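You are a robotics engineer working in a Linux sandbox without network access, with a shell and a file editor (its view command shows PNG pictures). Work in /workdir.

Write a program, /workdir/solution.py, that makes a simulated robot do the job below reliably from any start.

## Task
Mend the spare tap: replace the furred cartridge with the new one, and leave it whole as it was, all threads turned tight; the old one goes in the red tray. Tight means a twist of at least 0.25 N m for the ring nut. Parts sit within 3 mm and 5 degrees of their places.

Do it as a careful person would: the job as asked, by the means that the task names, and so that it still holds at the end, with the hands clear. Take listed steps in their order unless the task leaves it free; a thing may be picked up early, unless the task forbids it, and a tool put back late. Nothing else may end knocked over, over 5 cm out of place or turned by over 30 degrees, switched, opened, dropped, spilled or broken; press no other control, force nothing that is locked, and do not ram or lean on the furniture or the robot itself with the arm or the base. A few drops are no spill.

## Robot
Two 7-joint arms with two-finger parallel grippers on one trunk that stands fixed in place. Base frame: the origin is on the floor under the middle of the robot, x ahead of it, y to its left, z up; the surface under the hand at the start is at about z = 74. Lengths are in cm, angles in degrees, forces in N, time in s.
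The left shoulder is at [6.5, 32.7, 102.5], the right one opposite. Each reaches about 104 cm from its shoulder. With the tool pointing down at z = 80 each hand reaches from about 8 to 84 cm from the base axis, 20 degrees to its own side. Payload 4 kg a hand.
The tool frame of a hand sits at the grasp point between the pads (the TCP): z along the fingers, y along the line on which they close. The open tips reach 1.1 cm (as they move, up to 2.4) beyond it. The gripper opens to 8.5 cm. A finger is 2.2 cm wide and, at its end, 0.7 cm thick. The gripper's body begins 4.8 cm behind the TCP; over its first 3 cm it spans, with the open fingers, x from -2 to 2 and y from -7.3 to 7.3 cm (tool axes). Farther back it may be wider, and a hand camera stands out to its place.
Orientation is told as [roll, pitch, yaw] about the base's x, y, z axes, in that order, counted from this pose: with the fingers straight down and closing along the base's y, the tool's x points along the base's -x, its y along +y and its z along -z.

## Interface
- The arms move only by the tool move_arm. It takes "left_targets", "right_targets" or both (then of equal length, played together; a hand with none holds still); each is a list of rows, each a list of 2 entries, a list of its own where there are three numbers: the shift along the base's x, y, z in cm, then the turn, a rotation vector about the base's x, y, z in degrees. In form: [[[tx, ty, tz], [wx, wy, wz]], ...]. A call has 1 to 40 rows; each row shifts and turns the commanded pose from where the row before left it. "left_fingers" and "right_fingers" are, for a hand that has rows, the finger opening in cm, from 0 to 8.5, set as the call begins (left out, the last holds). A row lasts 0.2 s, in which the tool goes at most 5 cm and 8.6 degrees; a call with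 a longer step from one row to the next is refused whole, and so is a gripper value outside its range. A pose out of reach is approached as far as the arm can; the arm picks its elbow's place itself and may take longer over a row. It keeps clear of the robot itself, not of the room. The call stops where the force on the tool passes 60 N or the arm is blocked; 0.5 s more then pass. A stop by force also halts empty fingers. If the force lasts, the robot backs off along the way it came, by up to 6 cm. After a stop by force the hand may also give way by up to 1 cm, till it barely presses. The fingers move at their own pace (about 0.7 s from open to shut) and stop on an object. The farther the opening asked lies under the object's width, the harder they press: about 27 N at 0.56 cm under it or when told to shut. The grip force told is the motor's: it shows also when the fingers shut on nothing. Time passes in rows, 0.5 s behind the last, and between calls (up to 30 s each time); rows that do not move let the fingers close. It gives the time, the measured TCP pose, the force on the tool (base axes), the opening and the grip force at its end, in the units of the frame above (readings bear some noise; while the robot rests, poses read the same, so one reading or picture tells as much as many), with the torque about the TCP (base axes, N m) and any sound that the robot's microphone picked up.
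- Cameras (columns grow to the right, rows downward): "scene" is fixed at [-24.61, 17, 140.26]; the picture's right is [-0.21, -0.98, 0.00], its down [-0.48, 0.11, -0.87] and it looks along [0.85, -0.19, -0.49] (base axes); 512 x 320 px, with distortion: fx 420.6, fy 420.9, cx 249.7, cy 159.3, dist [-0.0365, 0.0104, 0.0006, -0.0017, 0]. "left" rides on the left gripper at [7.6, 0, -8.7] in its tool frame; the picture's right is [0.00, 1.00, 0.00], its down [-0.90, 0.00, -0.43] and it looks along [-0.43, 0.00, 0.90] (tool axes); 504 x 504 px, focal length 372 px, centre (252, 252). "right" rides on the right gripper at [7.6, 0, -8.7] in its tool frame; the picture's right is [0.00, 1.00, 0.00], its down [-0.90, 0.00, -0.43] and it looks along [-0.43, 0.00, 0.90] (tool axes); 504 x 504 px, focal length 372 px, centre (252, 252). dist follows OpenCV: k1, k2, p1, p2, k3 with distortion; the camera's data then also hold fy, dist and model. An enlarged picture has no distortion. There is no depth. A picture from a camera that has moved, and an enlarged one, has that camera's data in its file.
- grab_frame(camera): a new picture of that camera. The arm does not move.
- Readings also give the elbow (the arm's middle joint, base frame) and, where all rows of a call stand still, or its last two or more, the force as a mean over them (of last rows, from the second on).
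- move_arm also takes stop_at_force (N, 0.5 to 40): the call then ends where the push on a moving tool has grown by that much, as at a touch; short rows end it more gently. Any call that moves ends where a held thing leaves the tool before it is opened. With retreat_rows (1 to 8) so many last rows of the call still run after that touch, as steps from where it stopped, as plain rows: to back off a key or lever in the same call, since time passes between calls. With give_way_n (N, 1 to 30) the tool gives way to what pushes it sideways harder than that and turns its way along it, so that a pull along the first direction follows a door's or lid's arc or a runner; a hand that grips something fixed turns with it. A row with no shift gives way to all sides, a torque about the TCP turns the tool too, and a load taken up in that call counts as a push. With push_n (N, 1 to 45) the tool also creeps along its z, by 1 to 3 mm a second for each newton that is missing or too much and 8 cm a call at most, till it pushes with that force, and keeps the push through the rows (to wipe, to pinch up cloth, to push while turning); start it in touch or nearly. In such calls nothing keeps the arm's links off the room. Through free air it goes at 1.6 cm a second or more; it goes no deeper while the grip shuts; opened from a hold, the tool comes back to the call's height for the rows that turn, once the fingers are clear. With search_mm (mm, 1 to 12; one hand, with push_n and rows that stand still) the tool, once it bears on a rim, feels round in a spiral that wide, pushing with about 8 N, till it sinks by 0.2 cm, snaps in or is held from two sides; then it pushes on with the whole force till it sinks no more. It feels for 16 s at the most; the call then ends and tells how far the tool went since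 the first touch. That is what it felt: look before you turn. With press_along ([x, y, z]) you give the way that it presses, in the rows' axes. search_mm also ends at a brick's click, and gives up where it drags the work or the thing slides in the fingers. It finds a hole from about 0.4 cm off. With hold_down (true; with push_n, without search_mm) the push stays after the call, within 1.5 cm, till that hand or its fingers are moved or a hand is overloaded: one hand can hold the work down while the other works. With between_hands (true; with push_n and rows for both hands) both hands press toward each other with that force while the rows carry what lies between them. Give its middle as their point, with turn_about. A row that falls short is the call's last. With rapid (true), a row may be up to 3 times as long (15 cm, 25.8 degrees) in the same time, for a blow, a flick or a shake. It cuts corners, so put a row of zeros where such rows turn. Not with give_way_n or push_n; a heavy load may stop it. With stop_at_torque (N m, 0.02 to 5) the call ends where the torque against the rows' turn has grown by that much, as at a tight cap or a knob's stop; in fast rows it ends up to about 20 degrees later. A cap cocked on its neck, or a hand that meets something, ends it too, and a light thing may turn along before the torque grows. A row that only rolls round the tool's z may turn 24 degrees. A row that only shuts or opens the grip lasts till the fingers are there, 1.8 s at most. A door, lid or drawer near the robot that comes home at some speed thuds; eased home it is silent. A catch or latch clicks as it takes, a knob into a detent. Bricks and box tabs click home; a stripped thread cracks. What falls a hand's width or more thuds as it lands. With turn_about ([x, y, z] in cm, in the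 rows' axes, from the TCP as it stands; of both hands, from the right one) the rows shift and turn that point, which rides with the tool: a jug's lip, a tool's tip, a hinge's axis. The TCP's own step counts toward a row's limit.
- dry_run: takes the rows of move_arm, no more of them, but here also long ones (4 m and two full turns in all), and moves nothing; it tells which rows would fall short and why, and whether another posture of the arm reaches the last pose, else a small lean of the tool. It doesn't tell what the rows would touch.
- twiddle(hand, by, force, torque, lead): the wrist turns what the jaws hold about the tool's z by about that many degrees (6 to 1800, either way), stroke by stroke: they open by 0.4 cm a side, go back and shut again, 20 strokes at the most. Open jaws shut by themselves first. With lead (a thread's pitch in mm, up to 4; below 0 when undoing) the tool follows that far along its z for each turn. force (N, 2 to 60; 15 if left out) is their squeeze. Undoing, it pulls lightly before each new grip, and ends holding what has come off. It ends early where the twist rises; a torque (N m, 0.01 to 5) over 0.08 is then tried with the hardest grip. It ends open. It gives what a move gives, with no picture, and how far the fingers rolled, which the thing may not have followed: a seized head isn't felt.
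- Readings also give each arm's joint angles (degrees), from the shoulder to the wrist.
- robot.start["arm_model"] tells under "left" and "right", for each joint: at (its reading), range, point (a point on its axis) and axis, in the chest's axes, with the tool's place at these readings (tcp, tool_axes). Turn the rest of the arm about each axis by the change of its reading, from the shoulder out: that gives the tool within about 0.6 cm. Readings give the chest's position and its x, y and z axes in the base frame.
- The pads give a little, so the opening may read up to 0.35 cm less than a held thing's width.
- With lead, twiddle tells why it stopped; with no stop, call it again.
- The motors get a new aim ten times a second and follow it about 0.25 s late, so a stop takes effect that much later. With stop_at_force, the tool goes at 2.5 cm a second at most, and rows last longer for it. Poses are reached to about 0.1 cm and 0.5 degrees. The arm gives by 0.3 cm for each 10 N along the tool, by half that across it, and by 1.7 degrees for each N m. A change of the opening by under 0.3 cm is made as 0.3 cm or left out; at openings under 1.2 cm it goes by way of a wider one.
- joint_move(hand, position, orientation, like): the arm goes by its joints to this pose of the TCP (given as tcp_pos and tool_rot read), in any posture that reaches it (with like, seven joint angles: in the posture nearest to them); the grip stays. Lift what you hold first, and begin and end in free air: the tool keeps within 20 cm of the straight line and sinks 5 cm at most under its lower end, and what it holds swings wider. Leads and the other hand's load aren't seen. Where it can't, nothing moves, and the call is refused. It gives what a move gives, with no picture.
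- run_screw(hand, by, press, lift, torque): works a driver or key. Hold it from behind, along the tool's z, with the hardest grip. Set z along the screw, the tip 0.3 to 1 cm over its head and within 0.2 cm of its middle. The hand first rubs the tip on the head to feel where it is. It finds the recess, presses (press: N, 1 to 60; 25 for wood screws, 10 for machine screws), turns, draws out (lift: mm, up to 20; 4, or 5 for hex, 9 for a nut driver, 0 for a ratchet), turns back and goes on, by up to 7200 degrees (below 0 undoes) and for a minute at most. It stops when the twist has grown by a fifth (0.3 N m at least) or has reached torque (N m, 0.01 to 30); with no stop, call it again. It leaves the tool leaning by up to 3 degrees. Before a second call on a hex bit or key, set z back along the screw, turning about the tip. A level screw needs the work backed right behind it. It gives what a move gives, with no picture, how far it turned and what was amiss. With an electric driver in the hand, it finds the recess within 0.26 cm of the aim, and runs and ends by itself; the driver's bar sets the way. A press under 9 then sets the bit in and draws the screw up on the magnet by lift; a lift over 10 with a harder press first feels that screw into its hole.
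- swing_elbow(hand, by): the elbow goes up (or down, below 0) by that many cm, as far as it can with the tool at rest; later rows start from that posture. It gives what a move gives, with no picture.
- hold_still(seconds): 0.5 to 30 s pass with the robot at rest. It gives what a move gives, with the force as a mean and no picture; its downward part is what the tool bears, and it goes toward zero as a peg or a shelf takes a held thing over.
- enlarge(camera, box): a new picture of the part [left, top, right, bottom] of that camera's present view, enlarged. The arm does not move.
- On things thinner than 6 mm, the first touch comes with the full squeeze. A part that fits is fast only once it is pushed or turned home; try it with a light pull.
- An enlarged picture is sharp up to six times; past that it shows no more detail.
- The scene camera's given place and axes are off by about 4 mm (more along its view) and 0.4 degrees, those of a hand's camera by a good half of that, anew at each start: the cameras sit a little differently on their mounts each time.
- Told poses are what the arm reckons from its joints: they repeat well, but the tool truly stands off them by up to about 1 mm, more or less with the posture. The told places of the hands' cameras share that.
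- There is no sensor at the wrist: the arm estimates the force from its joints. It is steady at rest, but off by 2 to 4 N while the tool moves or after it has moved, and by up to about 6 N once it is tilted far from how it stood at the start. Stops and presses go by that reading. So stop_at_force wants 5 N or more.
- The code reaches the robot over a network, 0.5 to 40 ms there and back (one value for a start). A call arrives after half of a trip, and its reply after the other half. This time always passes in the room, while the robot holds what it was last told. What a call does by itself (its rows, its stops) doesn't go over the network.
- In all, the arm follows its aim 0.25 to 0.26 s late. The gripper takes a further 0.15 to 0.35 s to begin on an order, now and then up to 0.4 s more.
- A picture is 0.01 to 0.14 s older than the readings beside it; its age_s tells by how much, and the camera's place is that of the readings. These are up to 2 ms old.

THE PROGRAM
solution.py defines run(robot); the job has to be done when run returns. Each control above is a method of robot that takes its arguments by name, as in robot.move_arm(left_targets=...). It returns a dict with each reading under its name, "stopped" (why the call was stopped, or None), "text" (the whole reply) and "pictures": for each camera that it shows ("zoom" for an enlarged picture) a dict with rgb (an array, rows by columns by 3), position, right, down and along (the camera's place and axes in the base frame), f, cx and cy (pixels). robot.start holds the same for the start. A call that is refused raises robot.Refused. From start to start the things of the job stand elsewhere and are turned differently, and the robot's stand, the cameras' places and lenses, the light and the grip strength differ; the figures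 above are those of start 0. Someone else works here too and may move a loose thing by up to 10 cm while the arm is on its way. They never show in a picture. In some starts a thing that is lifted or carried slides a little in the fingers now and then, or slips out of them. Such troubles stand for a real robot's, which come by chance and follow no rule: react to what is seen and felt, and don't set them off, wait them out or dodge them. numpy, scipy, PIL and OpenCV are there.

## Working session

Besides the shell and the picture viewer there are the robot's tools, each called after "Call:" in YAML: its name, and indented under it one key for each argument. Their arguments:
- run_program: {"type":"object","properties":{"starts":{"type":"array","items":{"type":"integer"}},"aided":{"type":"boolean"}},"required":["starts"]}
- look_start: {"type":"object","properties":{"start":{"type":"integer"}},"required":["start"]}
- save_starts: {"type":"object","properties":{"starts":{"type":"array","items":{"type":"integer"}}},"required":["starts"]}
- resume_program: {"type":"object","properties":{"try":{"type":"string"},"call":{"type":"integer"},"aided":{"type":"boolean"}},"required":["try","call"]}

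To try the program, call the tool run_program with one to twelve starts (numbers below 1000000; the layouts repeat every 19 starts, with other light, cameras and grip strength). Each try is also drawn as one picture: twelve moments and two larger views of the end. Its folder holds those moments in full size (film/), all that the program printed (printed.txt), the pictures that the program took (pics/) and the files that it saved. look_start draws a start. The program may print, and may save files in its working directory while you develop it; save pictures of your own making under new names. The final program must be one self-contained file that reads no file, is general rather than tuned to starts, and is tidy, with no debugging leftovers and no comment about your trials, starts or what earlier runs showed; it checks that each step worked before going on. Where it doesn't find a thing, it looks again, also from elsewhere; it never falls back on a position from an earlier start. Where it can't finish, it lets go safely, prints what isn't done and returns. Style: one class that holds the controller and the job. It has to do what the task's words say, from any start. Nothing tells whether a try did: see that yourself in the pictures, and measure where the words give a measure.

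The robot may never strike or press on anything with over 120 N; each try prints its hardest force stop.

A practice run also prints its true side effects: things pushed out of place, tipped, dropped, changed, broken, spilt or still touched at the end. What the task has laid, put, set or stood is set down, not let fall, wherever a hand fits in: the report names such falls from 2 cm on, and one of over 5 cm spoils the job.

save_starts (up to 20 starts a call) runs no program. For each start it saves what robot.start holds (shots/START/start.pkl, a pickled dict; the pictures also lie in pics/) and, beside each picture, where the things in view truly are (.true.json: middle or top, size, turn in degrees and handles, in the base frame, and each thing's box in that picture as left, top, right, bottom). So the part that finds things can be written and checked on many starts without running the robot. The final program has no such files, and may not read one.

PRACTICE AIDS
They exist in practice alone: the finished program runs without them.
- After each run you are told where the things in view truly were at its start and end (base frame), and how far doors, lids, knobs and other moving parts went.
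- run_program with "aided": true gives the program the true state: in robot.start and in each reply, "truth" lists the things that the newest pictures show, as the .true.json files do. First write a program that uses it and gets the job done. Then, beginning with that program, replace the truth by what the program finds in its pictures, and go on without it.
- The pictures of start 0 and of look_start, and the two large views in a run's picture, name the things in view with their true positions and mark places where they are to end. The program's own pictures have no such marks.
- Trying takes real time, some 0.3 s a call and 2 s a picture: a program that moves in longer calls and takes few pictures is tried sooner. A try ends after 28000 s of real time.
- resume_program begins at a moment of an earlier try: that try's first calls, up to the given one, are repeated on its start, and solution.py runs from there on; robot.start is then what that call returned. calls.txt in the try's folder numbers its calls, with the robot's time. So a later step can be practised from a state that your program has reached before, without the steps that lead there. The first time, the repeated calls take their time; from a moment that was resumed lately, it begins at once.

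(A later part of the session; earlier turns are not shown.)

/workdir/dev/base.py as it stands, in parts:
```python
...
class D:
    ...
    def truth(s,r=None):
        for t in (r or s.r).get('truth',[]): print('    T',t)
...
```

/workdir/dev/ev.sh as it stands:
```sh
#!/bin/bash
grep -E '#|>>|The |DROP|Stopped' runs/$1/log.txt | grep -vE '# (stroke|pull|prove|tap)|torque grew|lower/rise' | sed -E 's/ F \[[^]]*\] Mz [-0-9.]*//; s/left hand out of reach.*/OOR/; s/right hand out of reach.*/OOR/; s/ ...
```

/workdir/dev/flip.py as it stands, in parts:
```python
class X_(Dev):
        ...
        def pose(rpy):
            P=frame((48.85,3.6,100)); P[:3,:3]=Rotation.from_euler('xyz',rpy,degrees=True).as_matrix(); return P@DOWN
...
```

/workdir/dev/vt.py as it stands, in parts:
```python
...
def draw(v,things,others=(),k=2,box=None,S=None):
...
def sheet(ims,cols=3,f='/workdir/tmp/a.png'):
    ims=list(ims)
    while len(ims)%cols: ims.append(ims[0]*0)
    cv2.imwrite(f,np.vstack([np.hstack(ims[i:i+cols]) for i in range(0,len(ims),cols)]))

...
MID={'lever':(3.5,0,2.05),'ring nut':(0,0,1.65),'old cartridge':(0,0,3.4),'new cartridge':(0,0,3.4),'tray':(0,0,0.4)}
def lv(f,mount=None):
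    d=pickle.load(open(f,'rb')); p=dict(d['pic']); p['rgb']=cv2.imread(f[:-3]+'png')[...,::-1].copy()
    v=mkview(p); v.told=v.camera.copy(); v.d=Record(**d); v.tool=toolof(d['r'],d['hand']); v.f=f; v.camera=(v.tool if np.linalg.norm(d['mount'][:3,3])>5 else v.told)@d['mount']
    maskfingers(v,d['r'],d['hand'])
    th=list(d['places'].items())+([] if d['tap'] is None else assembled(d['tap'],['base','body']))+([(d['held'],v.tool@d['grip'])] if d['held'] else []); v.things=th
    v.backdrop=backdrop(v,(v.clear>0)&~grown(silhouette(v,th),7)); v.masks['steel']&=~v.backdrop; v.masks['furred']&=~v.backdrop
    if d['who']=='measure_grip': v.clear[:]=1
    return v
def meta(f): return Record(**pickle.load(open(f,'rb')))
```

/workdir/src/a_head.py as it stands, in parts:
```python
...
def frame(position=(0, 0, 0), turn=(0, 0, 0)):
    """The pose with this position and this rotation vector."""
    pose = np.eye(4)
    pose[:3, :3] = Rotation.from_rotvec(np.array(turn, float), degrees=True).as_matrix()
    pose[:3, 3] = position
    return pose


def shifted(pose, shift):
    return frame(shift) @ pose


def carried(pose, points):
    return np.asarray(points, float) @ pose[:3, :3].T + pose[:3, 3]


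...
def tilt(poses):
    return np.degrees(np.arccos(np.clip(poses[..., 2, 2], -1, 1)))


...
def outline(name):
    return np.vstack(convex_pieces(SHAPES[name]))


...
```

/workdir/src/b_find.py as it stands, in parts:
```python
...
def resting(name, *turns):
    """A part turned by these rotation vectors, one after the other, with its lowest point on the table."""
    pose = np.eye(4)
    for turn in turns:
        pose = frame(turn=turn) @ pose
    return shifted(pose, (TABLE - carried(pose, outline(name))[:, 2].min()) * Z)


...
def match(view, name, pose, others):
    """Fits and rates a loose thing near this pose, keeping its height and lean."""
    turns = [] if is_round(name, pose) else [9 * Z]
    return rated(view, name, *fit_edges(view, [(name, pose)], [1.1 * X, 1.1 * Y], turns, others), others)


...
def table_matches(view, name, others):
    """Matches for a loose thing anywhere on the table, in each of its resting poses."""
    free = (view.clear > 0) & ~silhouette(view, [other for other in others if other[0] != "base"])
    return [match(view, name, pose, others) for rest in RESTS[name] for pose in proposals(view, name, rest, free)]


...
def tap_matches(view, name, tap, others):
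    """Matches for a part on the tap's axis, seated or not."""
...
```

```bash
cd /workdir && for s in 62; do echo == $s; bash dev/ev.sh 036_start$s | head -24| cut -c1-150; done; echo == 60;  bash dev/ev.sh 036_start60 | head -100| cut -c1-150
```

```text
== 62
 # find lever v6 at [43.8 0. 85.2] tilt 0 err [-0.05 -0.07 -0.12] eyaw 0.0 c 0.64 s 0.74 v 1.00
 19 42.5 take/rise l [43.8, -0.05, 89.28] [-0.2, 0.1, -135.0] g 4.2 J [-14, 59, -74] E [21, 14, 137] >> heard: pop
 # find lever None v7 [44.9, 15.2, 75.6] 90
 # find lever v8 at [43.8 -0.1 85.2] tilt 0 err [ -3.54 -17.79 11.61] eyaw -18.5 ttilt 90 c 0.34 s 0.59 v 0.98
 # find lever v9 at [44.9 0.5 81.9] tilt 20 err [ -2.68 -17.62 7.12] eyaw -20.1 ttilt 90 c 0.31 s 0.70 v 1.00
The lever: the fingers did not close on it.
 # find lever v10 at [45.4 -0.7 81.9] tilt 20 err [ -2.51 -18.53 7.12] eyaw -26.2 ttilt 90 c 0.32 s 0.60 v 1.00
 58 156.4 _run_code/take l [44.81, -1.57, 86.71] [-6.1, 19.2, -142.1] g 6.4 J [2, 61, -87] E [18, 6, 132] >> stopped in row 4 (left hand): FORCE
The lever: the fingers met something.
 # find lever v11 at [45.6 -0.6 81.1] tilt 14 err [ -1.72 -18.34 7.57] eyaw -25.5 ttilt 90 c 0.44 s 0.63 v 1.00
 69 190.7 _run_code/take l [45.91, -0.95, 85.92] [14.6, 0.9, 38.5] g 6.44 J [18, 80, 88] E [35, 17, 129] >> stopped in row 7 (left hand): FORCE
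The lever: the fingers met something.
 # find lever v12 at [44.7 -1.4 81.1] tilt 14 err [ -2.58 -19.13 7.57] eyaw -26.0 ttilt 90 c 0.47 s 0.60 v 1.00
 75 215.2 _run_code/take l [45.23, -1.84, 85.91] [-14.7, -1.0, -142.3] g 6.44 J [-11, 79, -71] E [27, 8, 129] >> stopped in row 7 (left hand): FORCE
The lever: the fingers met something.
 # find lever v13 at [45.4 -1.1 81.1] tilt 14 err [ -1.94 -18.84 7.57] eyaw -25.6 ttilt 90 c 0.47 s 0.61 v 1.00
 88 244.2 _run_code/take l [46.1, -1.42, 86.1] [15.5, 16.5, 42.7] g 6.48 J [8, 85, 96] E [39, 20, 126] >> stopped in row 6 (left hand): FORCE
The lever: the fingers met something.
 # find lever v14 at [44.7 -1.7 81.1] tilt 14 err [ -2.62 -19.39 7.57] eyaw -26.6 ttilt 90 c 0.47 s 0.58 v 1.00
100 271.7 _run_code/take l [45.26, -2.06, 86.23] [-15.0, -9.1, -140.8] g 6.44 J [-15, 83, -68] E [30, 10, 129] >> stopped in row 6 (left hand): FORCE
The lever: the fingers met something.
 # find lever v15 at [45.3 -1.1 81.1] tilt 14 err [ -1.99 -18.88 7.57] eyaw -26.0 ttilt 90 c 0.47 s 0.60 v 1.00
106 295.6 _run_code/take l [45.71, -1.94, 86.33] [14.9, -6.2, 36.1] g 6.44 J [25, 81, 83] E [33, 15, 129] >> stopped in row 6 (left hand): FORCE
The lever: the fingers met something.
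== 60
 # find lever v6 at [51. 0. 85.3] tilt 0 err [-0.01 -0.05 -0.09] eyaw 0.2 c 0.64 s 0.76 v 1.00
 18 45.0 take/rise l [50.98, 0.01, 89.32] [0.0, 0.1, -134.5] g 4.2 J [-12, 64, -73] E [26, 14, 134] >> heard: pop
 25 56.7 _run_code/set_fingers l [53.88, 7.92, 93.04] [-0.3, -44.9, 37.0] g 8.5 J [59, 64, 55] E [24, 15, 136] >> heard: thud
 # find lever v7 at [61.1 12.3 76.1] tilt 90 err [-0.09 -0.01 -0.59] eyaw 91.2 ttilt 90 c 0.49 s 0.44 v 1.00
 # find lever v8 at [60.8 12.2 76.1] tilt 90 err [-0.36 -0.1 -0.59] eyaw 91.9 ttilt 90 c 0.58 s 0.46 v 1.00
 # find lever v9 at [61. 12.4 76.1] tilt 90 err [-0.12 0.04 -0.59] eyaw 89.5 ttilt 90 c 0.44 s 0.47 v 0.79
 # find lever v10 at [60.9 12.5 76.1] tilt 90 err [-0.14 0.1 -0.59] eyaw 118.6 ttilt 91 c 0.49 s 0.53 v 0.74
 # grip lever v12 at [55.5 7.9 78.3] tilt 40 err [-1.37 -0.9 -1.17] eyaw 32.7 ttilt 39 [0.41] in tool [0.38 0.01 1.71]
 60 122.3 set_down/hold_over l [56.27, 8.18, 79.6] [-8.3, -40.9, -153.8] g 4.03 J [0, 118, -47] E [47, 24, 106] >> OOR
The lever: the way is blocked.
 61 127.0 travel/rise l [56.0, 8.24, 84.05] [-7.8, -40.1, -153.6] g 4.03 J [5, 117, -50] E [47, 25, 110] >> OOR
The lever: the way is blocked.
 62 131.2 travel/rise l [55.89, 8.25, 85.97] [-7.8, -40.1, -153.5] g 4.03 J [1, 118, -50] E [46, 25, 111] >> OOR
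The lever: the way is blocked.
 63 136.2 travel/rise l [55.7, 8.3, 87.12] [-7.5, -39.8, -153.7] g 4.03 J [0, 118, -50] E [46, 25, 113] >> OOR
The lever: the way is blocked.
 64 140.3 travel/rise l [55.64, 8.32, 88.23] [-6.8, -39.5, -154.1] g 4.03 J [0, 117, -50] E [46, 25, 114] >> OOR
The lever: the way is blocked.
 65 144.9 travel/rise l [55.49, 8.39, 89.37] [-6.8, -39.5, -154.1] g 4.03 J [0, 118, -50] E [46, 25, 115] >> OOR
The lever: the way is blocked.
 66 149.4 travel/rise l [55.32, 8.4, 90.28] [-6.7, -39.0, -153.7] g 4.03 J [0, 117, -51] E [45, 26, 116] >> OOR
 # grip lever v14 at [60.9 8.4 79.2] tilt 90 err [ 0.17 0.24 -1.73] eyaw 87.9 ttilt 89 [0.4] in tool [0.38 0.05 1.75]
 # setdown -0.01
 # find lever v15 at [62. 9. 76.1] tilt 90 err [0.1 0.04 0.01] eyaw -90.7 ttilt 90 c 0.54 s 0.46 v 1.00
 88 188.4 travel/raise_elbow l [61.49, 10.17, 92.9] [13.8, 14.8, 126.6] g 6.44 J [-14, 67, 46] E [35, 30, 133] >> OOR
 # find lever v16 at [61.9 9. 76.1] tilt 90 err [0.05 0.05 0.01] eyaw -91.7 ttilt 90 c 0.50 s 0.51 v 0.74
 # find lever v17 at [61.8 9. 76.1] tilt 90 err [0.02 0.05 0.01] eyaw -91.6 ttilt 90 c 0.53 s 0.60 v 0.72
 # grip lever v19 at [56.3 6.8 78. ] tilt 33 err [-0.14 -0.09 0.13] eyaw -3.3 ttilt 34 [0.4] in tool [ 0.06 -0.01 2.18]
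 # setdown 0.03
 # find lever v20 at [55.7 7. 76.1] tilt 90 err [-0.04 0.01 0.01] eyaw -89.4 ttilt 90 c 0.65 s 0.59 v 1.00
 # find lever v21 at [55.6 7. 76.1] tilt 90 err [-0.05 0.06 0.01] eyaw -90.3 ttilt 90 c 0.43 s 0.63 v 0.80
 # find lever v22 at [55.6 7. 76.1] tilt 90 err [-0.08 0.03 0.01] eyaw -90.7 ttilt 90 c 0.46 s 0.60 v 0.75
 # grip lever v24 at [ 55.8 -14.4 78.3] tilt 33 err [-0.35 -0.55 0.02] eyaw 2.5 ttilt 35 [0.41] in tool [ 0.27 -0.01 2.15]
 # setdown 0.12
 # find lever v25 at [ 56.2 -12.8 76.1] tilt 90 err [0.53 0.14 0.01] eyaw -24.9 ttilt 56 c 0.56 s 0.42 v 1.00
 # find lever v26 at [ 55.9 -12.4 76.1] tilt 90 err [0.15 0.16 0.01] eyaw -18.8 ttilt 56 c 0.64 s 0.27 v 0.75
The lever: it is no longer where it was seen.
 # find lever v27 at [ 56.2 -12.3 76.1] tilt 90 err [0.47 0.53 0.01] eyaw -23.1 ttilt 56 c 0.59 s 0.44 v 1.00
 # find lever v28 at [ 55.7 -12.6 76.1] tilt 90 err [-0.02 0.16 0.01] eyaw -21.3 ttilt 56 c 0.66 s 0.33 v 0.98
The lever: it is no longer where it was seen.
 # find lever v29 at [29.6 2.4 76.1] tilt 90 err [-24.11 18.51 0.01] eyaw -18.6 ttilt 56 c 0.74 s 0.53 v 0.54
 # find lever None v30 [51.7, -12.6, 75.6] 56
 # find lever None v31 [51.7, -12.6, 75.6] 56
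 # find lever v32 at [ 56.3 -12.7 76.1] tilt 90 err [0.64 0.26 0.01] eyaw -24.9 ttilt 56 c 0.70 s 0.38 v 1.00
 # find lever v33 at [ 56.2 -12.4 76.1] tilt 90 err [0.53 0.45 0.01] eyaw -23.3 ttilt 56 c 0.65 s 0.45 v 1.00
 # find lever v34 at [ 55.8 -12.4 76.1] tilt 90 err [0.05 0.26 0.01] eyaw -20.9 ttilt 56 c 0.68 s 0.29 v 0.68
 # find lever v35 at [ 54.1 -12.3 76.1] tilt 90 err [ 0.66 3.96 -0.19] eyaw -168.3 ttilt 157 c -0.06 s 0.17 v 0.64
The lever: it is no longer where it was seen.
 # find lever v36 at [ 52.4 -18.2 77. ] tilt 173 err [ 0.02 -0.03 0.07] eyaw 179.4 ttilt 173 c 0.66 s 0.57 v 1.00
 # find lever v37 at [ 52.4 -18.2 77. ] tilt 173 err [-0.01 -0.12 0.07] eyaw -178.9 ttilt 173 c 0.93 s 0.58 v 1.00
 # find lever v38 at [ 52.5 -18.1 77. ] tilt 173 err [0.16 0.15 0.07] eyaw 178.5 ttilt 173 c 0.87 s 0.63 v 0.75
 # find lever v39 at [ 52.5 -18. 77. ] tilt 173 err [0.07 0.09 0.07] eyaw -179.9 ttilt 173 c 0.87 s 0.63 v 0.85
 # grip lever v41 at [62. 12.8 78.8] tilt 90 err [-0.1 -0.18 0.07] eyaw 90.3 ttilt 90 [0.55] in tool [0.94 0.06 1.07]
 # setdown 0.12
 # find lever v42 at [62. 13.4 76.1] tilt 90 err [-0.1 -0.04 0.01] eyaw 90.9 ttilt 90 c 0.55 s 0.46 v 1.00
 # find lever v43 at [62. 13.5 76.1] tilt 90 err [-0.1 0.1 0.01] eyaw 90.3 ttilt 90 c 0.62 s 0.56 v 0.77
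 # find lever v44 at [62. 13.5 76.1] tilt 90 err [-0.13 0.08 0.01] eyaw 90.6 ttilt 90 c 0.65 s 0.61 v 0.74
 # grip lever v46 at [61.8 13.3 78. ] tilt 33 err [-0.08 0.43 -0.26] eyaw -6.3 ttilt 35 [0.42] in tool [0.41 0.02 1.98]
 # setdown 0.03
284 575.3 travel/rise l [62.27, 10.57, 90.26] [4.4, -37.1, 92.7] g 6.4 J [1, 118, 64] E [39, 9, 112] >> OOR
 # find lever v47 at [61.2 12.2 76.1] tilt 90 err [ 0.1 -0.71 0.01] eyaw 25.9 ttilt 56 c 0.56 s 0.41 v 1.00
 # find lever v48 at [60.7 12.2 76.1] tilt 90 err [-0.27 -0.29 0.01] eyaw 19.2 ttilt 56 c 0.59 s 0.29 v 0.75
The lever: it is no longer where it was seen.
 # find lever v49 at [61.3 12.2 76.1] tilt 90 err [ 0.19 -0.58 0.01] eyaw 24.1 ttilt 56 c 0.64 s 0.46 v 1.00
 # find lever v50 at [61. 12.2 76.1] tilt 90 err [ 0.08 -0.21 0.01] eyaw 17.9 ttilt 56 c 0.62 s 0.27 v 0.75
 # find lever v51 at [62.5 11.7 76.1] tilt 90 err [ 1.58 -2.72 -0.19] eyaw 162.6 ttilt 113 c -0.02 s 0.15 v 0.73
The lever: it is no longer where it was seen.
 # find lever v52 at [59.9 19.8 77. ] tilt 173 err [-0.05 0.09 0.07] eyaw -179.4 ttilt 173 c 0.85 s 0.70 v 1.00
 # find lever v53 at [59.9 19.7 77. ] tilt 173 err [-0.08 0.01 0.07] eyaw -179.2 ttilt 173 c 0.93 s 0.73 v 1.00
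 # find lever v54 at [59.9 19.8 77. ] tilt 173 err [-0.12 0.24 0.07] eyaw 178.7 ttilt 173 c 0.56 s 0.63 v 1.00
 # find lever v55 at [59.9 19.9 77. ] tilt 173 err [-0.12 0.32 0.07] eyaw 178.7 ttilt 173 c 0.31 s 0.60 v 0.99
 # grip lever v57 at [59.2 -9.7 78.9] tilt 90 err [-0.01 0.17 -0.01] eyaw -88.0 ttilt 90 [0.58] in tool [-0.26 0.05 0.71]
 # setdown -0.03
 # find lever v58 at [ 59.8 -10.2 76.1] tilt 90 err [ 0.45 -0.15 0.01] eyaw -90.2 ttilt 90 c 0.55 s 0.50 v 1.00
 # find lever v59 at [59.3 -9.9 76.1] tilt 90 err [0.02 0.16 0.01] eyaw -89.8 ttilt 90 c 0.36 s 0.64 v 0.98
 # find lever v60 at [59.4 -9.8 76.1] tilt 90 err [0.05 0.2 0.01] eyaw -89.1 ttilt 90 c 0.32 s 0.66 v 0.93
 # grip lever v62 at [58.7 4.7 78.3] tilt 33 err [ 0.05 0.15 -0.02] eyaw 1.2 ttilt 33 [0.65] in tool [-0.32 0.06 1.76]
 # setdown -0.14
 # find lever v63 at [57.9 5.1 74. ] tilt 0 err [-0.02 -0.04 0.05] eyaw 0.8 c 0.84 s 0.67 v 0.98
 # find lever v64 at [57.9 5.1 74. ] tilt 0 err [0.01 0.03 0.05] eyaw -0.5 c 0.59 s 0.61 v 0.89
 # find lever v65 at [57.9 5.1 74. ] tilt 0 err [-0.01 0.06 0.05] eyaw -1.1 c 0.47 s 0.68 v 0.87
 # grip lever v67 at [59.2 10. 77.1] tilt 0 err [ 0.06 -0.06 0.06] eyaw -0.1 [0.68] in tool [0.25 0.04 2.61]
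 # setdown 0.08
 # find lever v68 at [59.4 10.1 74. ] tilt 0 err [0.06 0.02 0.05] eyaw -0.3 c 0.82 s 0.63 v 1.00
DROP [90, 90, 90, 90, 90, 90, 173, 90, 90, 90, 173, 90, 0, 0] 750s
 # find lever v69 at [59.4 10.1 74. ] tilt 0 err [0.06 0.02 0.05] eyaw -0.2 c 0.82 s 0.61 v 1.00
 # find lever v70 at [59.4 10. 74. ] tilt 0 err [-0. -0.06 0.05] eyaw 0.9 c 0.74 s 0.59 v 1.00
 # find lever v71 at [59.3 10. 74. ] tilt 0 err [-0.02 -0.06 0.05] eyaw 0.8 c 0.64 s 0.65 v 0.90
440 842.3 _run_code/set_fingers l [53.73, 7.82, 92.99] [0.0, 46.7, 78.0] g 8.5 J [-38, 63, 117] E [34, 38, 133] >> heard: thud
 # find lever v72 at [53.5 10.2 74. ] tilt 0 err [0.01 0.06 0.05] eyaw 0.0 c 0.82 s 0.66 v 1.00
 # find lever v73 at [53.6 10.1 74. ] tilt 0 err [ 0.03 -0.02 0.05] eyaw 0.3 c 0.87 s 0.72 v 1.00
DROP [0] 7s
 # find lever v74 at [53.5 10.1 74. ] tilt 0 err [ 0.01 -0.06 0.05] eyaw 0.0 c 0.87 s 0.73 v 1.00
 # find lever v75 at [53.6 10.1 74. ] tilt 0 err [ 0.04 -0.01 0.05] eyaw 0.6 c 0.86 s 0.69 v 1.00
 # find lever v76 at [53.6 10.1 74. ] tilt 0 err [0.05 0.01 0.05] eyaw 0.4 c 0.73 s 0.73 v 0.98
467 884.4 _run_code/set_fingers l [44.4, 2.63, 93.05] [0.0, -41.0, 76.8] g 8.5 J [21, 92, 48] E [22, 5, 130] >> heard: thud, thud
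 # find lever None v77 [19.0, 42.0, 1.6] 90
 # find lever v78 at [51. 0.6 82.5] tilt 18 err [ 29.17 -44.15 81.78] eyaw -17.2 ttilt 90 c 0.34 s 0.70 v 1.00
 # find lever v79 at [52. 0.8 81.7] tilt 26 err [ 30.19 -44.09 80.42] eyaw -22.8 ttilt 90 c 0.35 s 0.73 v 1.00
The lever: the fingers did not close on it.
```

```bash
cd /workdir && cat > tmp/p.py <<'E'
exec(open('/workdir/dev/vt.py').read())
ims=[cv2.imread(f'/workdir/runs/036_start{s}/v{i:02d}.png') for s,i in ((62,7),(62,8),(62,9),(60,24),(60,25),(60,47))]
sheet(ims)
for i in (25,47): print(meta(f'/workdir/runs/036_start60/v{i}.pkl').truth['tap lever'])
E
python3 tmp/p.py
```

```text
{'name': 'tap lever', 'centre': [51.7, -12.6, 75.6], 'size': [4.2, 11.2, 4.1], 'yaw': -101.0, 'tilt': 56, 'foot_top_z': [71.1, 80.2]}
{'name': 'tap lever', 'centre': [57.3, 14.2, 75.6], 'size': [4.2, 11.2, 4.1], 'yaw': -104.0, 'tilt': 56, 'foot_top_z': [71.1, 80.2]}
```

View /workdir/tmp/a.png

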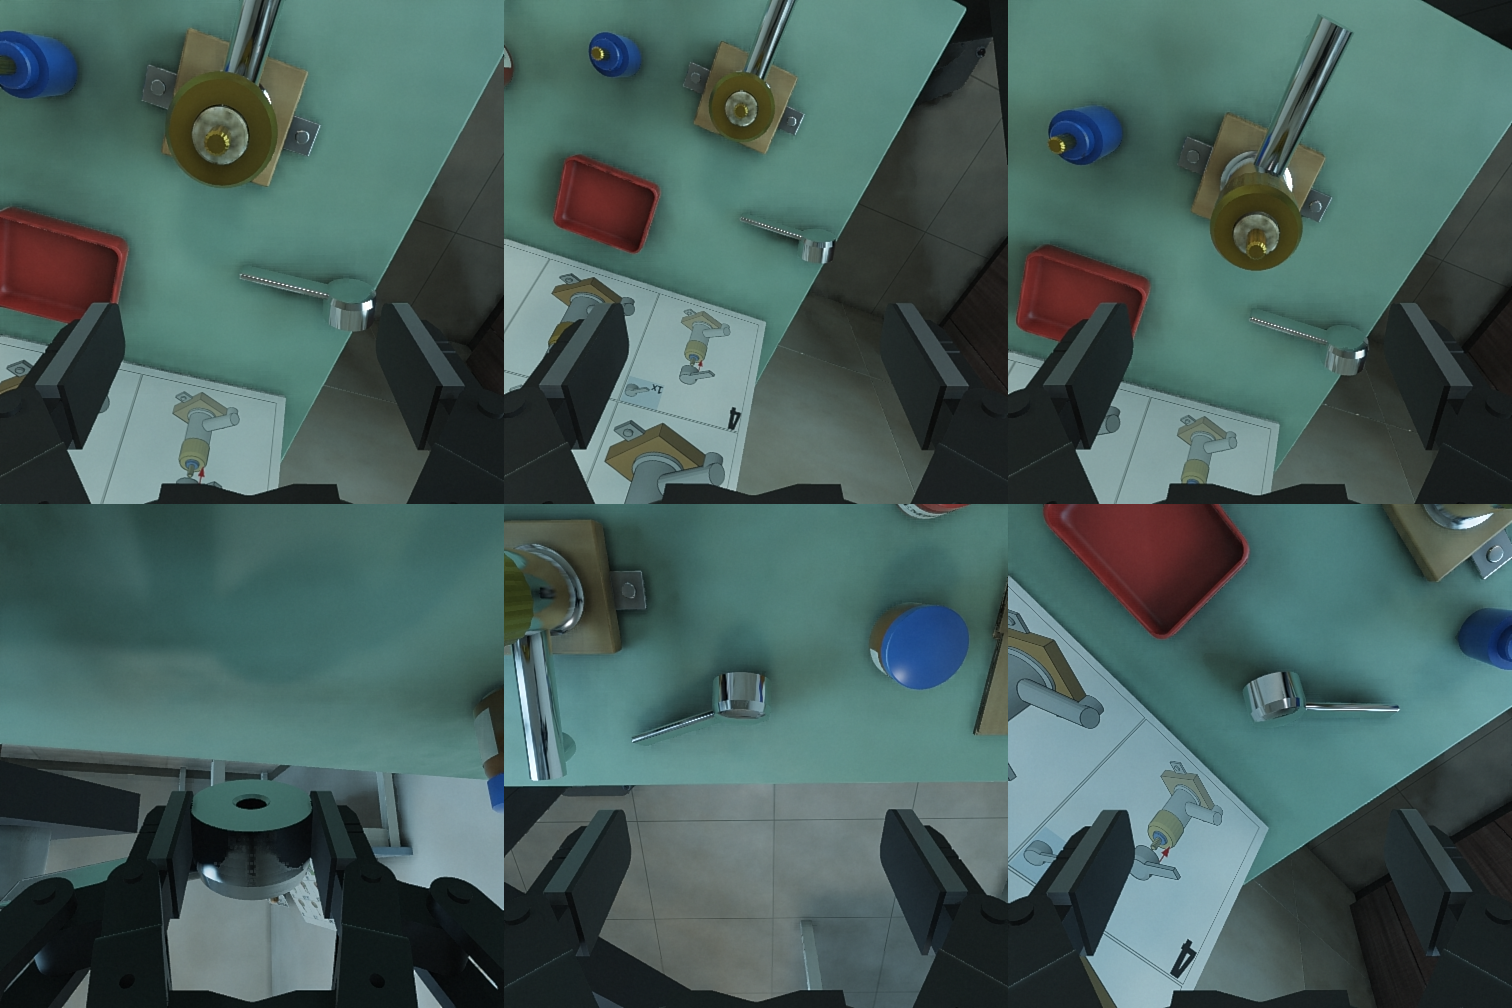

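```bash
cd /workdir && cat > tmp/p.py <<'E'
exec(open('/workdir/dev/vt.py').read())
ims=[]
for s,i in ((62,7),(62,8),(62,9),(55,7),(60,25),(60,47)):
    v=lv(f'/workdir/runs/036_start{s}/v{i:02d}.pkl'); others=[t for t in v.things if t[0] not in('lever','tray')]
    im=v.rgb[...,::-1].copy(); im[v.masks['steel']]=(255,0,255); im[v.backdrop]=(0,80,120); im[v.masks['brass']]=(0,255,255); ims.append(im)
    t=v.d.truth['tap lever']; print(s,i,t['centre'],t.get('tilt'))
    ms=table_matches(v,'lever',others)+tap_matches(v,'lever',v.d.tap,others)
    for m in sorted(ms,key=lambda m:-m.score)[:4]: print('   ',carried(m.pose,MID['lever']),'tilt %.0f c %.2f s %.2f v %.2f'%(tilt(m.pose),m.colour,m.support,m.sight),m.alone,m.credible)
    print('   on table:',[(np.round(carried(m.pose,MID['lever'])[:2]).tolist(),round(m.colour,2),round(m.support,2)) for m in ms if m.pose[2,3]<80][:8])
sheet(ims)
E
python3 tmp/p.py
```

```text
62 7 [44.9, 15.2, 75.6] 90
    [73.52 12.32 75.61] tilt 90 c 0.97 s 0.37 v 0.33 False False
    [74.09 11.93 75.61] tilt 90 c 0.89 s 0.33 v 0.23 False False
    [72.92  7.62 75.61] tilt 90 c 0.82 s 0.35 v 0.26 False False
    [73.42  7.85 75.61] tilt 90 c 0.74 s 0.28 v 0.34 False False
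   on table: [([44.0, -1.0], 0.47, 0.28), ([43.0, 0.0], 0.41, 0.28), ([68.0, 7.0], 0.34, 0.04), ([67.0, 11.0], 0.68, 0.11), ([74.0, 12.0], 0.97, 0.37), ([72.0, 12.0], 0.26, 0.15), ([74.0, 10.0], 0.73, 0.16), ([69.0, 7.0], 0.54, 0.2)]
62 8 [44.9, 15.2, 75.6] 90
    [41.36 -2.59 87.21] tilt 0 c 0.34 s 0.59 v 0.98 False True
    [77.61 47.34 75.37] tilt 173 c 0.68 s 0.39 v 0.60 False False
    [75.29 45.58 76.05] tilt 0 c 0.59 s 0.32 v 0.78 False False
    [80.64 42.69 76.05] tilt 0 c 0.49 s 0.33 v 0.60 False False
   on table: [([73.0, 43.0], -0.08, 0.33), ([76.0, 42.0], 0.2, 0.28), ([75.0, 44.0], 0.12, 0.33), ([75.0, 46.0], 0.59, 0.32), ([81.0, 43.0], 0.49, 0.33), ([76.0, 47.0], 0.56, 0.25), ([78.0, 47.0], 0.68, 0.39), ([80.0, 43.0], 0.61, 0.24)]
62 9 [44.9, 15.2, 75.6] 90
    [28.16 -6.73 75.61] tilt 90 c 0.79 s 0.26 v 0.61 False False
    [45.08 15.16 75.61] tilt 90 c 0.08 s 0.41 v 1.00 False False
    [43.53 -0.42 76.05] tilt 0 c 0.40 s 0.22 v 0.51 False False
    [41.71 -2.84 86.7 ] tilt 0 c 0.28 s 0.24 v 1.00 False False
   on table: [([44.0, -0.0], 0.4, 0.22), ([28.0, -7.0], 0.79, 0.26), ([45.0, 15.0], 0.08, 0.41)]
55 7 [62.4, 7.9, 75.3] 173
    [75.38  3.23 75.61] tilt 90 c 0.45 s 0.32 v 0.61 False False
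    [80.69  4.73 75.61] tilt 90 c 0.62 s 0.24 v 0.77 False False
    [73.93  2.48 75.61] tilt 90 c 0.68 s 0.22 v 0.65 False False
    [75.64  4.89 75.61] tilt 90 c 0.63 s 0.23 v 0.76 False False
   on table: [([75.0, 4.0], 0.44, 0.25), ([80.0, 2.0], 0.49, 0.21), ([75.0, 3.0], 0.14, 0.27), ([80.0, 2.0], 0.47, 0.15), ([75.0, 3.0], 0.45, 0.32), ([74.0, 2.0], 0.68, 0.22), ([78.0, 2.0], 0.19, 0.17), ([78.0, 5.0], 0.4, 0.28)]
60 25 [51.7, -12.6, 75.6] 56
    [ 52.23 -12.46  75.61] tilt 90 c 0.56 s 0.42 v 1.00 True True
    [ 52.07 -13.29  75.37] tilt 173 c 0.42 s 0.34 v 1.00 False False
    [ 51.59 -13.09  75.61] tilt 90 c 0.43 s 0.33 v 1.00 False False
    [ 56.13 -10.81  75.61] tilt 90 c 0.50 s 0.28 v 1.00 True False
   on table: [([52.0, -13.0], 0.42, 0.34), ([52.0, -12.0], 0.56, 0.42), ([56.0, -11.0], 0.5, 0.28), ([57.0, -11.0], 0.49, 0.21), ([52.0, -13.0], 0.43, 0.33), ([58.0, -12.0], 0.55, 0.18), ([58.0, -16.0], 0.48, 0.23), ([55.0, -10.0], 0.29, 0.15)]
60 47 [57.3, 14.2, 75.6] 56
    [77.67  9.89 75.37] tilt 173 c 0.53 s 0.43 v 0.31 False False
    [57.4  13.49 75.61] tilt 90 c 0.56 s 0.41 v 1.00 True True
    [77.23  9.09 76.05] tilt 0 c 0.47 s 0.43 v 0.22 False False
    [57.49 13.51 76.05] tilt 0 c 0.44 s 0.40 v 1.00 False False
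   on table: [([77.0, 9.0], 0.47, 0.43), ([74.0, 13.0], 0.2, 0.3), ([57.0, 14.0], 0.44, 0.4), ([57.0, 14.0], 0.42, 0.36), ([78.0, 10.0], 0.53, 0.43), ([75.0, 13.0], 0.17, 0.33), ([58.0, 15.0], 0.44, 0.34), ([58.0, 11.0], 0.42, 0.19)]
```

View /workdir/tmp/a.png

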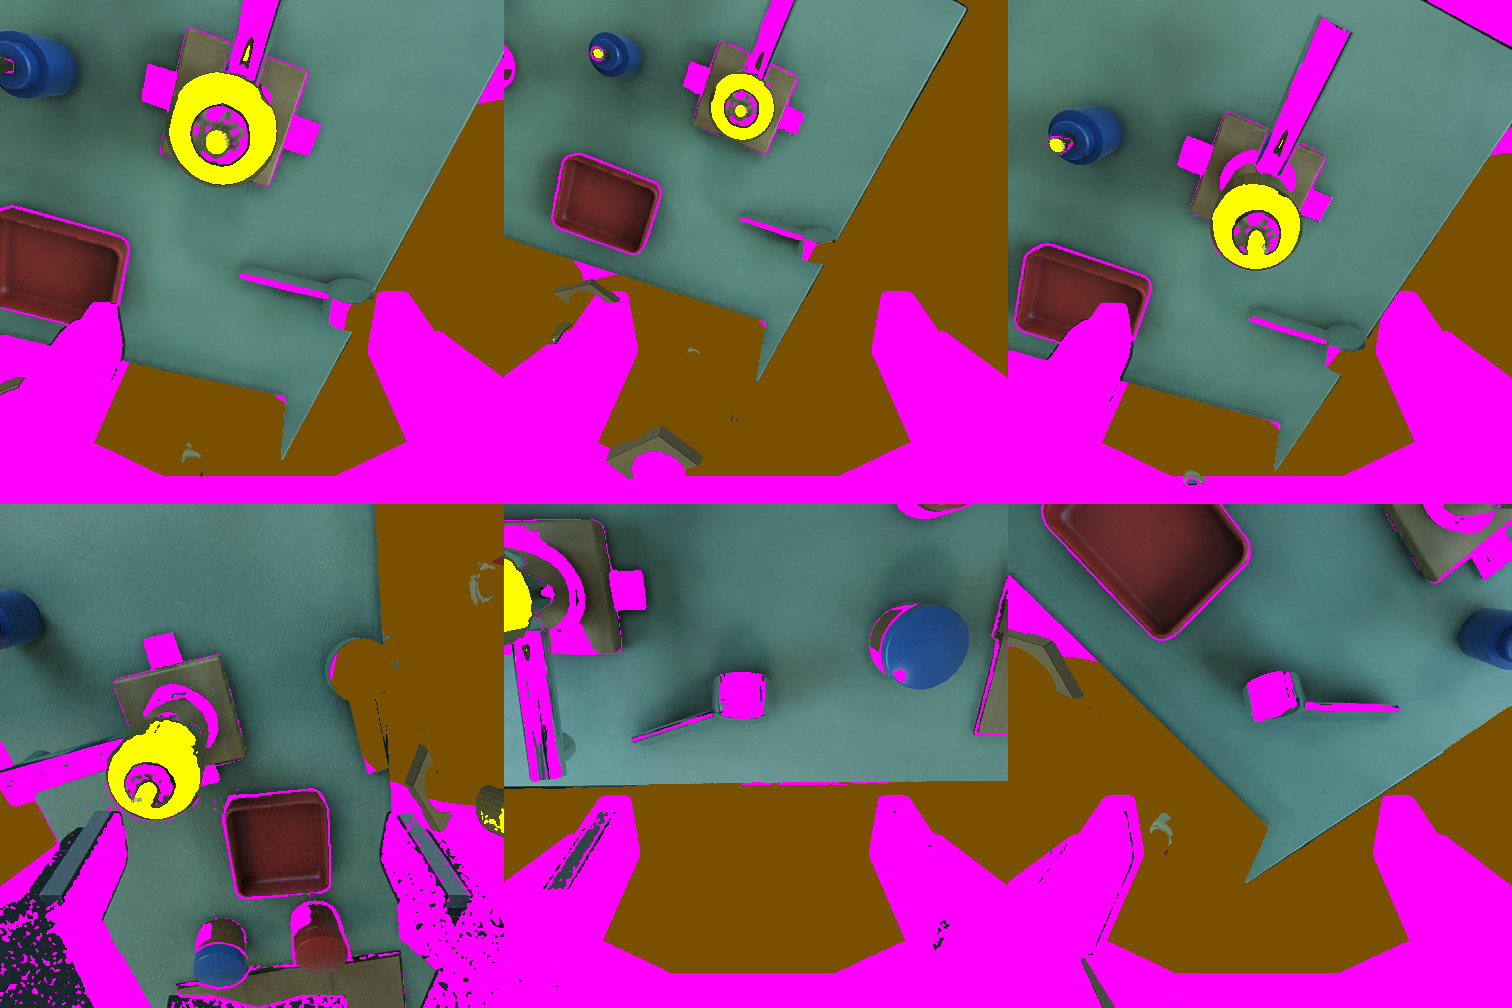

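```bash
cd /workdir && cat tmp/t4.py; grep -n "back_project" src/*.py; cat > tmp/p.py <<'E'
exec(open('/workdir/dev/vt.py').read())
pts=outline('lever'); hub=pts[np.hypot(pts[:,0],pts[:,1])<2.2]; tip=pts[pts[:,0]>8]
for t in (40,50,56,62,70,90):
    best=min(np.arange(0,90,0.5),key=lambda a:abs(carried(frame(turn=t*X)@frame(turn=-a*Z),hub)[:,2].min()-carried(frame(turn=t*X)@frame(turn=-a*Z),tip)[:,2].min()))
    p=resting('lever',-best*Z,t*X); print(t,best,carried(p,MID['lever']),'com h',carried(p,(0.6,0,1.65))[2], 'handle slope',np.degrees(np.arcsin(p[2,0])))
ims=[]
for s,i in ((60,25),(60,26),(60,47)):
    v=lv(f'/workdir/runs/036_start{s}/v{i:02d}.pkl'); c=np.array(v.d.truth['tap lever']['centre']); R=[]
    for side in (-1,1):
      for a in (22,26,30):
        rest=resting('lever',-a*side*Z,56*side*X)
        for yaw in range(0,360,15):
            p=frame(turn=yaw*Z)@rest; p=shifted(p,(c-carried(p,MID['lever']))*(1,1,0)); m=match(v,'lever',p,[]); R.append((m.support,side,a,m))
    b=max(R,key=lambda r:r[0]); print(b[:3],b[3].colour,carried(b[3].pose,MID['lever'])-c); ims.append(draw(v,[('lever',b[3].pose)]))
sheet(ims)
E
python3 tmp/p.py
```

```text
exec(open('dev/vt.py').read())
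import time
L=[('026_start2',n,m) for n,m in [(75,'ring nut'),(83,'ring nut'),(7,'lever'),(13,'lever'),(18,'lever'),(19,'lever'),(23,'lever'),(45,'old cartridge'),(50,'old cartridge')]]+[('026_start4',n,'old cartridge') for n in (21,27,28,29,31,32)]+[('025_start4',n,'lever') for n in (7,9,11,19,22,25)]
for run,n,name in L:
    v=lv(f'runs/{run}/v{n:02d}.pkl'); t0=time.time()
    others=[(k,p) for k,p in v.things if k not in(name,'tray')]
    m=best_match(v,name,table_matches(v,name,others),others); t=v.d.truth[TN[name]]
    print(run,n,name,t['centre'],t['tilt'],'->',m and (carried(m.pose,MID[name]),round(tilt(m.pose)),'c %.2f s %.2f v %.2f'%(m.colour,m.support,m.sight)),'%.0f s'%(time.time()-t0))
src/a_head.py:155:def back_project(view, pixel, height):
40 40.0 [ 2.68 -3.04 75.47] com h 76.36550220587476 handle slope -24.404497337885637
50 29.5 [ 3.05 -2.68 75.6 ] com h 76.43945165667314 handle slope -22.16148581314798
56 25.0 [ 3.17 -2.53 75.66] com h 76.45329205524258 handle slope -20.509728498108483
62 21.5 [ 3.26 -2.41 75.69] com h 76.43753596564154 handle slope -18.880861289436744
70 17.0 [ 3.35 -2.28 75.71] com h 76.36768769198494 handle slope -15.946492663652602
90 8.5 [ 3.46 -2.05 75.59] com h 76.01673958660876 handle slope -8.5
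(0.4750691694926214, -1, 22) 0.52464616886286 [0.   0.06 0.2 ]
(0.42101098329063164, -1, 22) 0.6575536628506775 [-0.1  -0.08  0.2 ]
(0.4307856588924136, 1, 26) 0.5526824552924118 [0.01 0.02 0.11]
```

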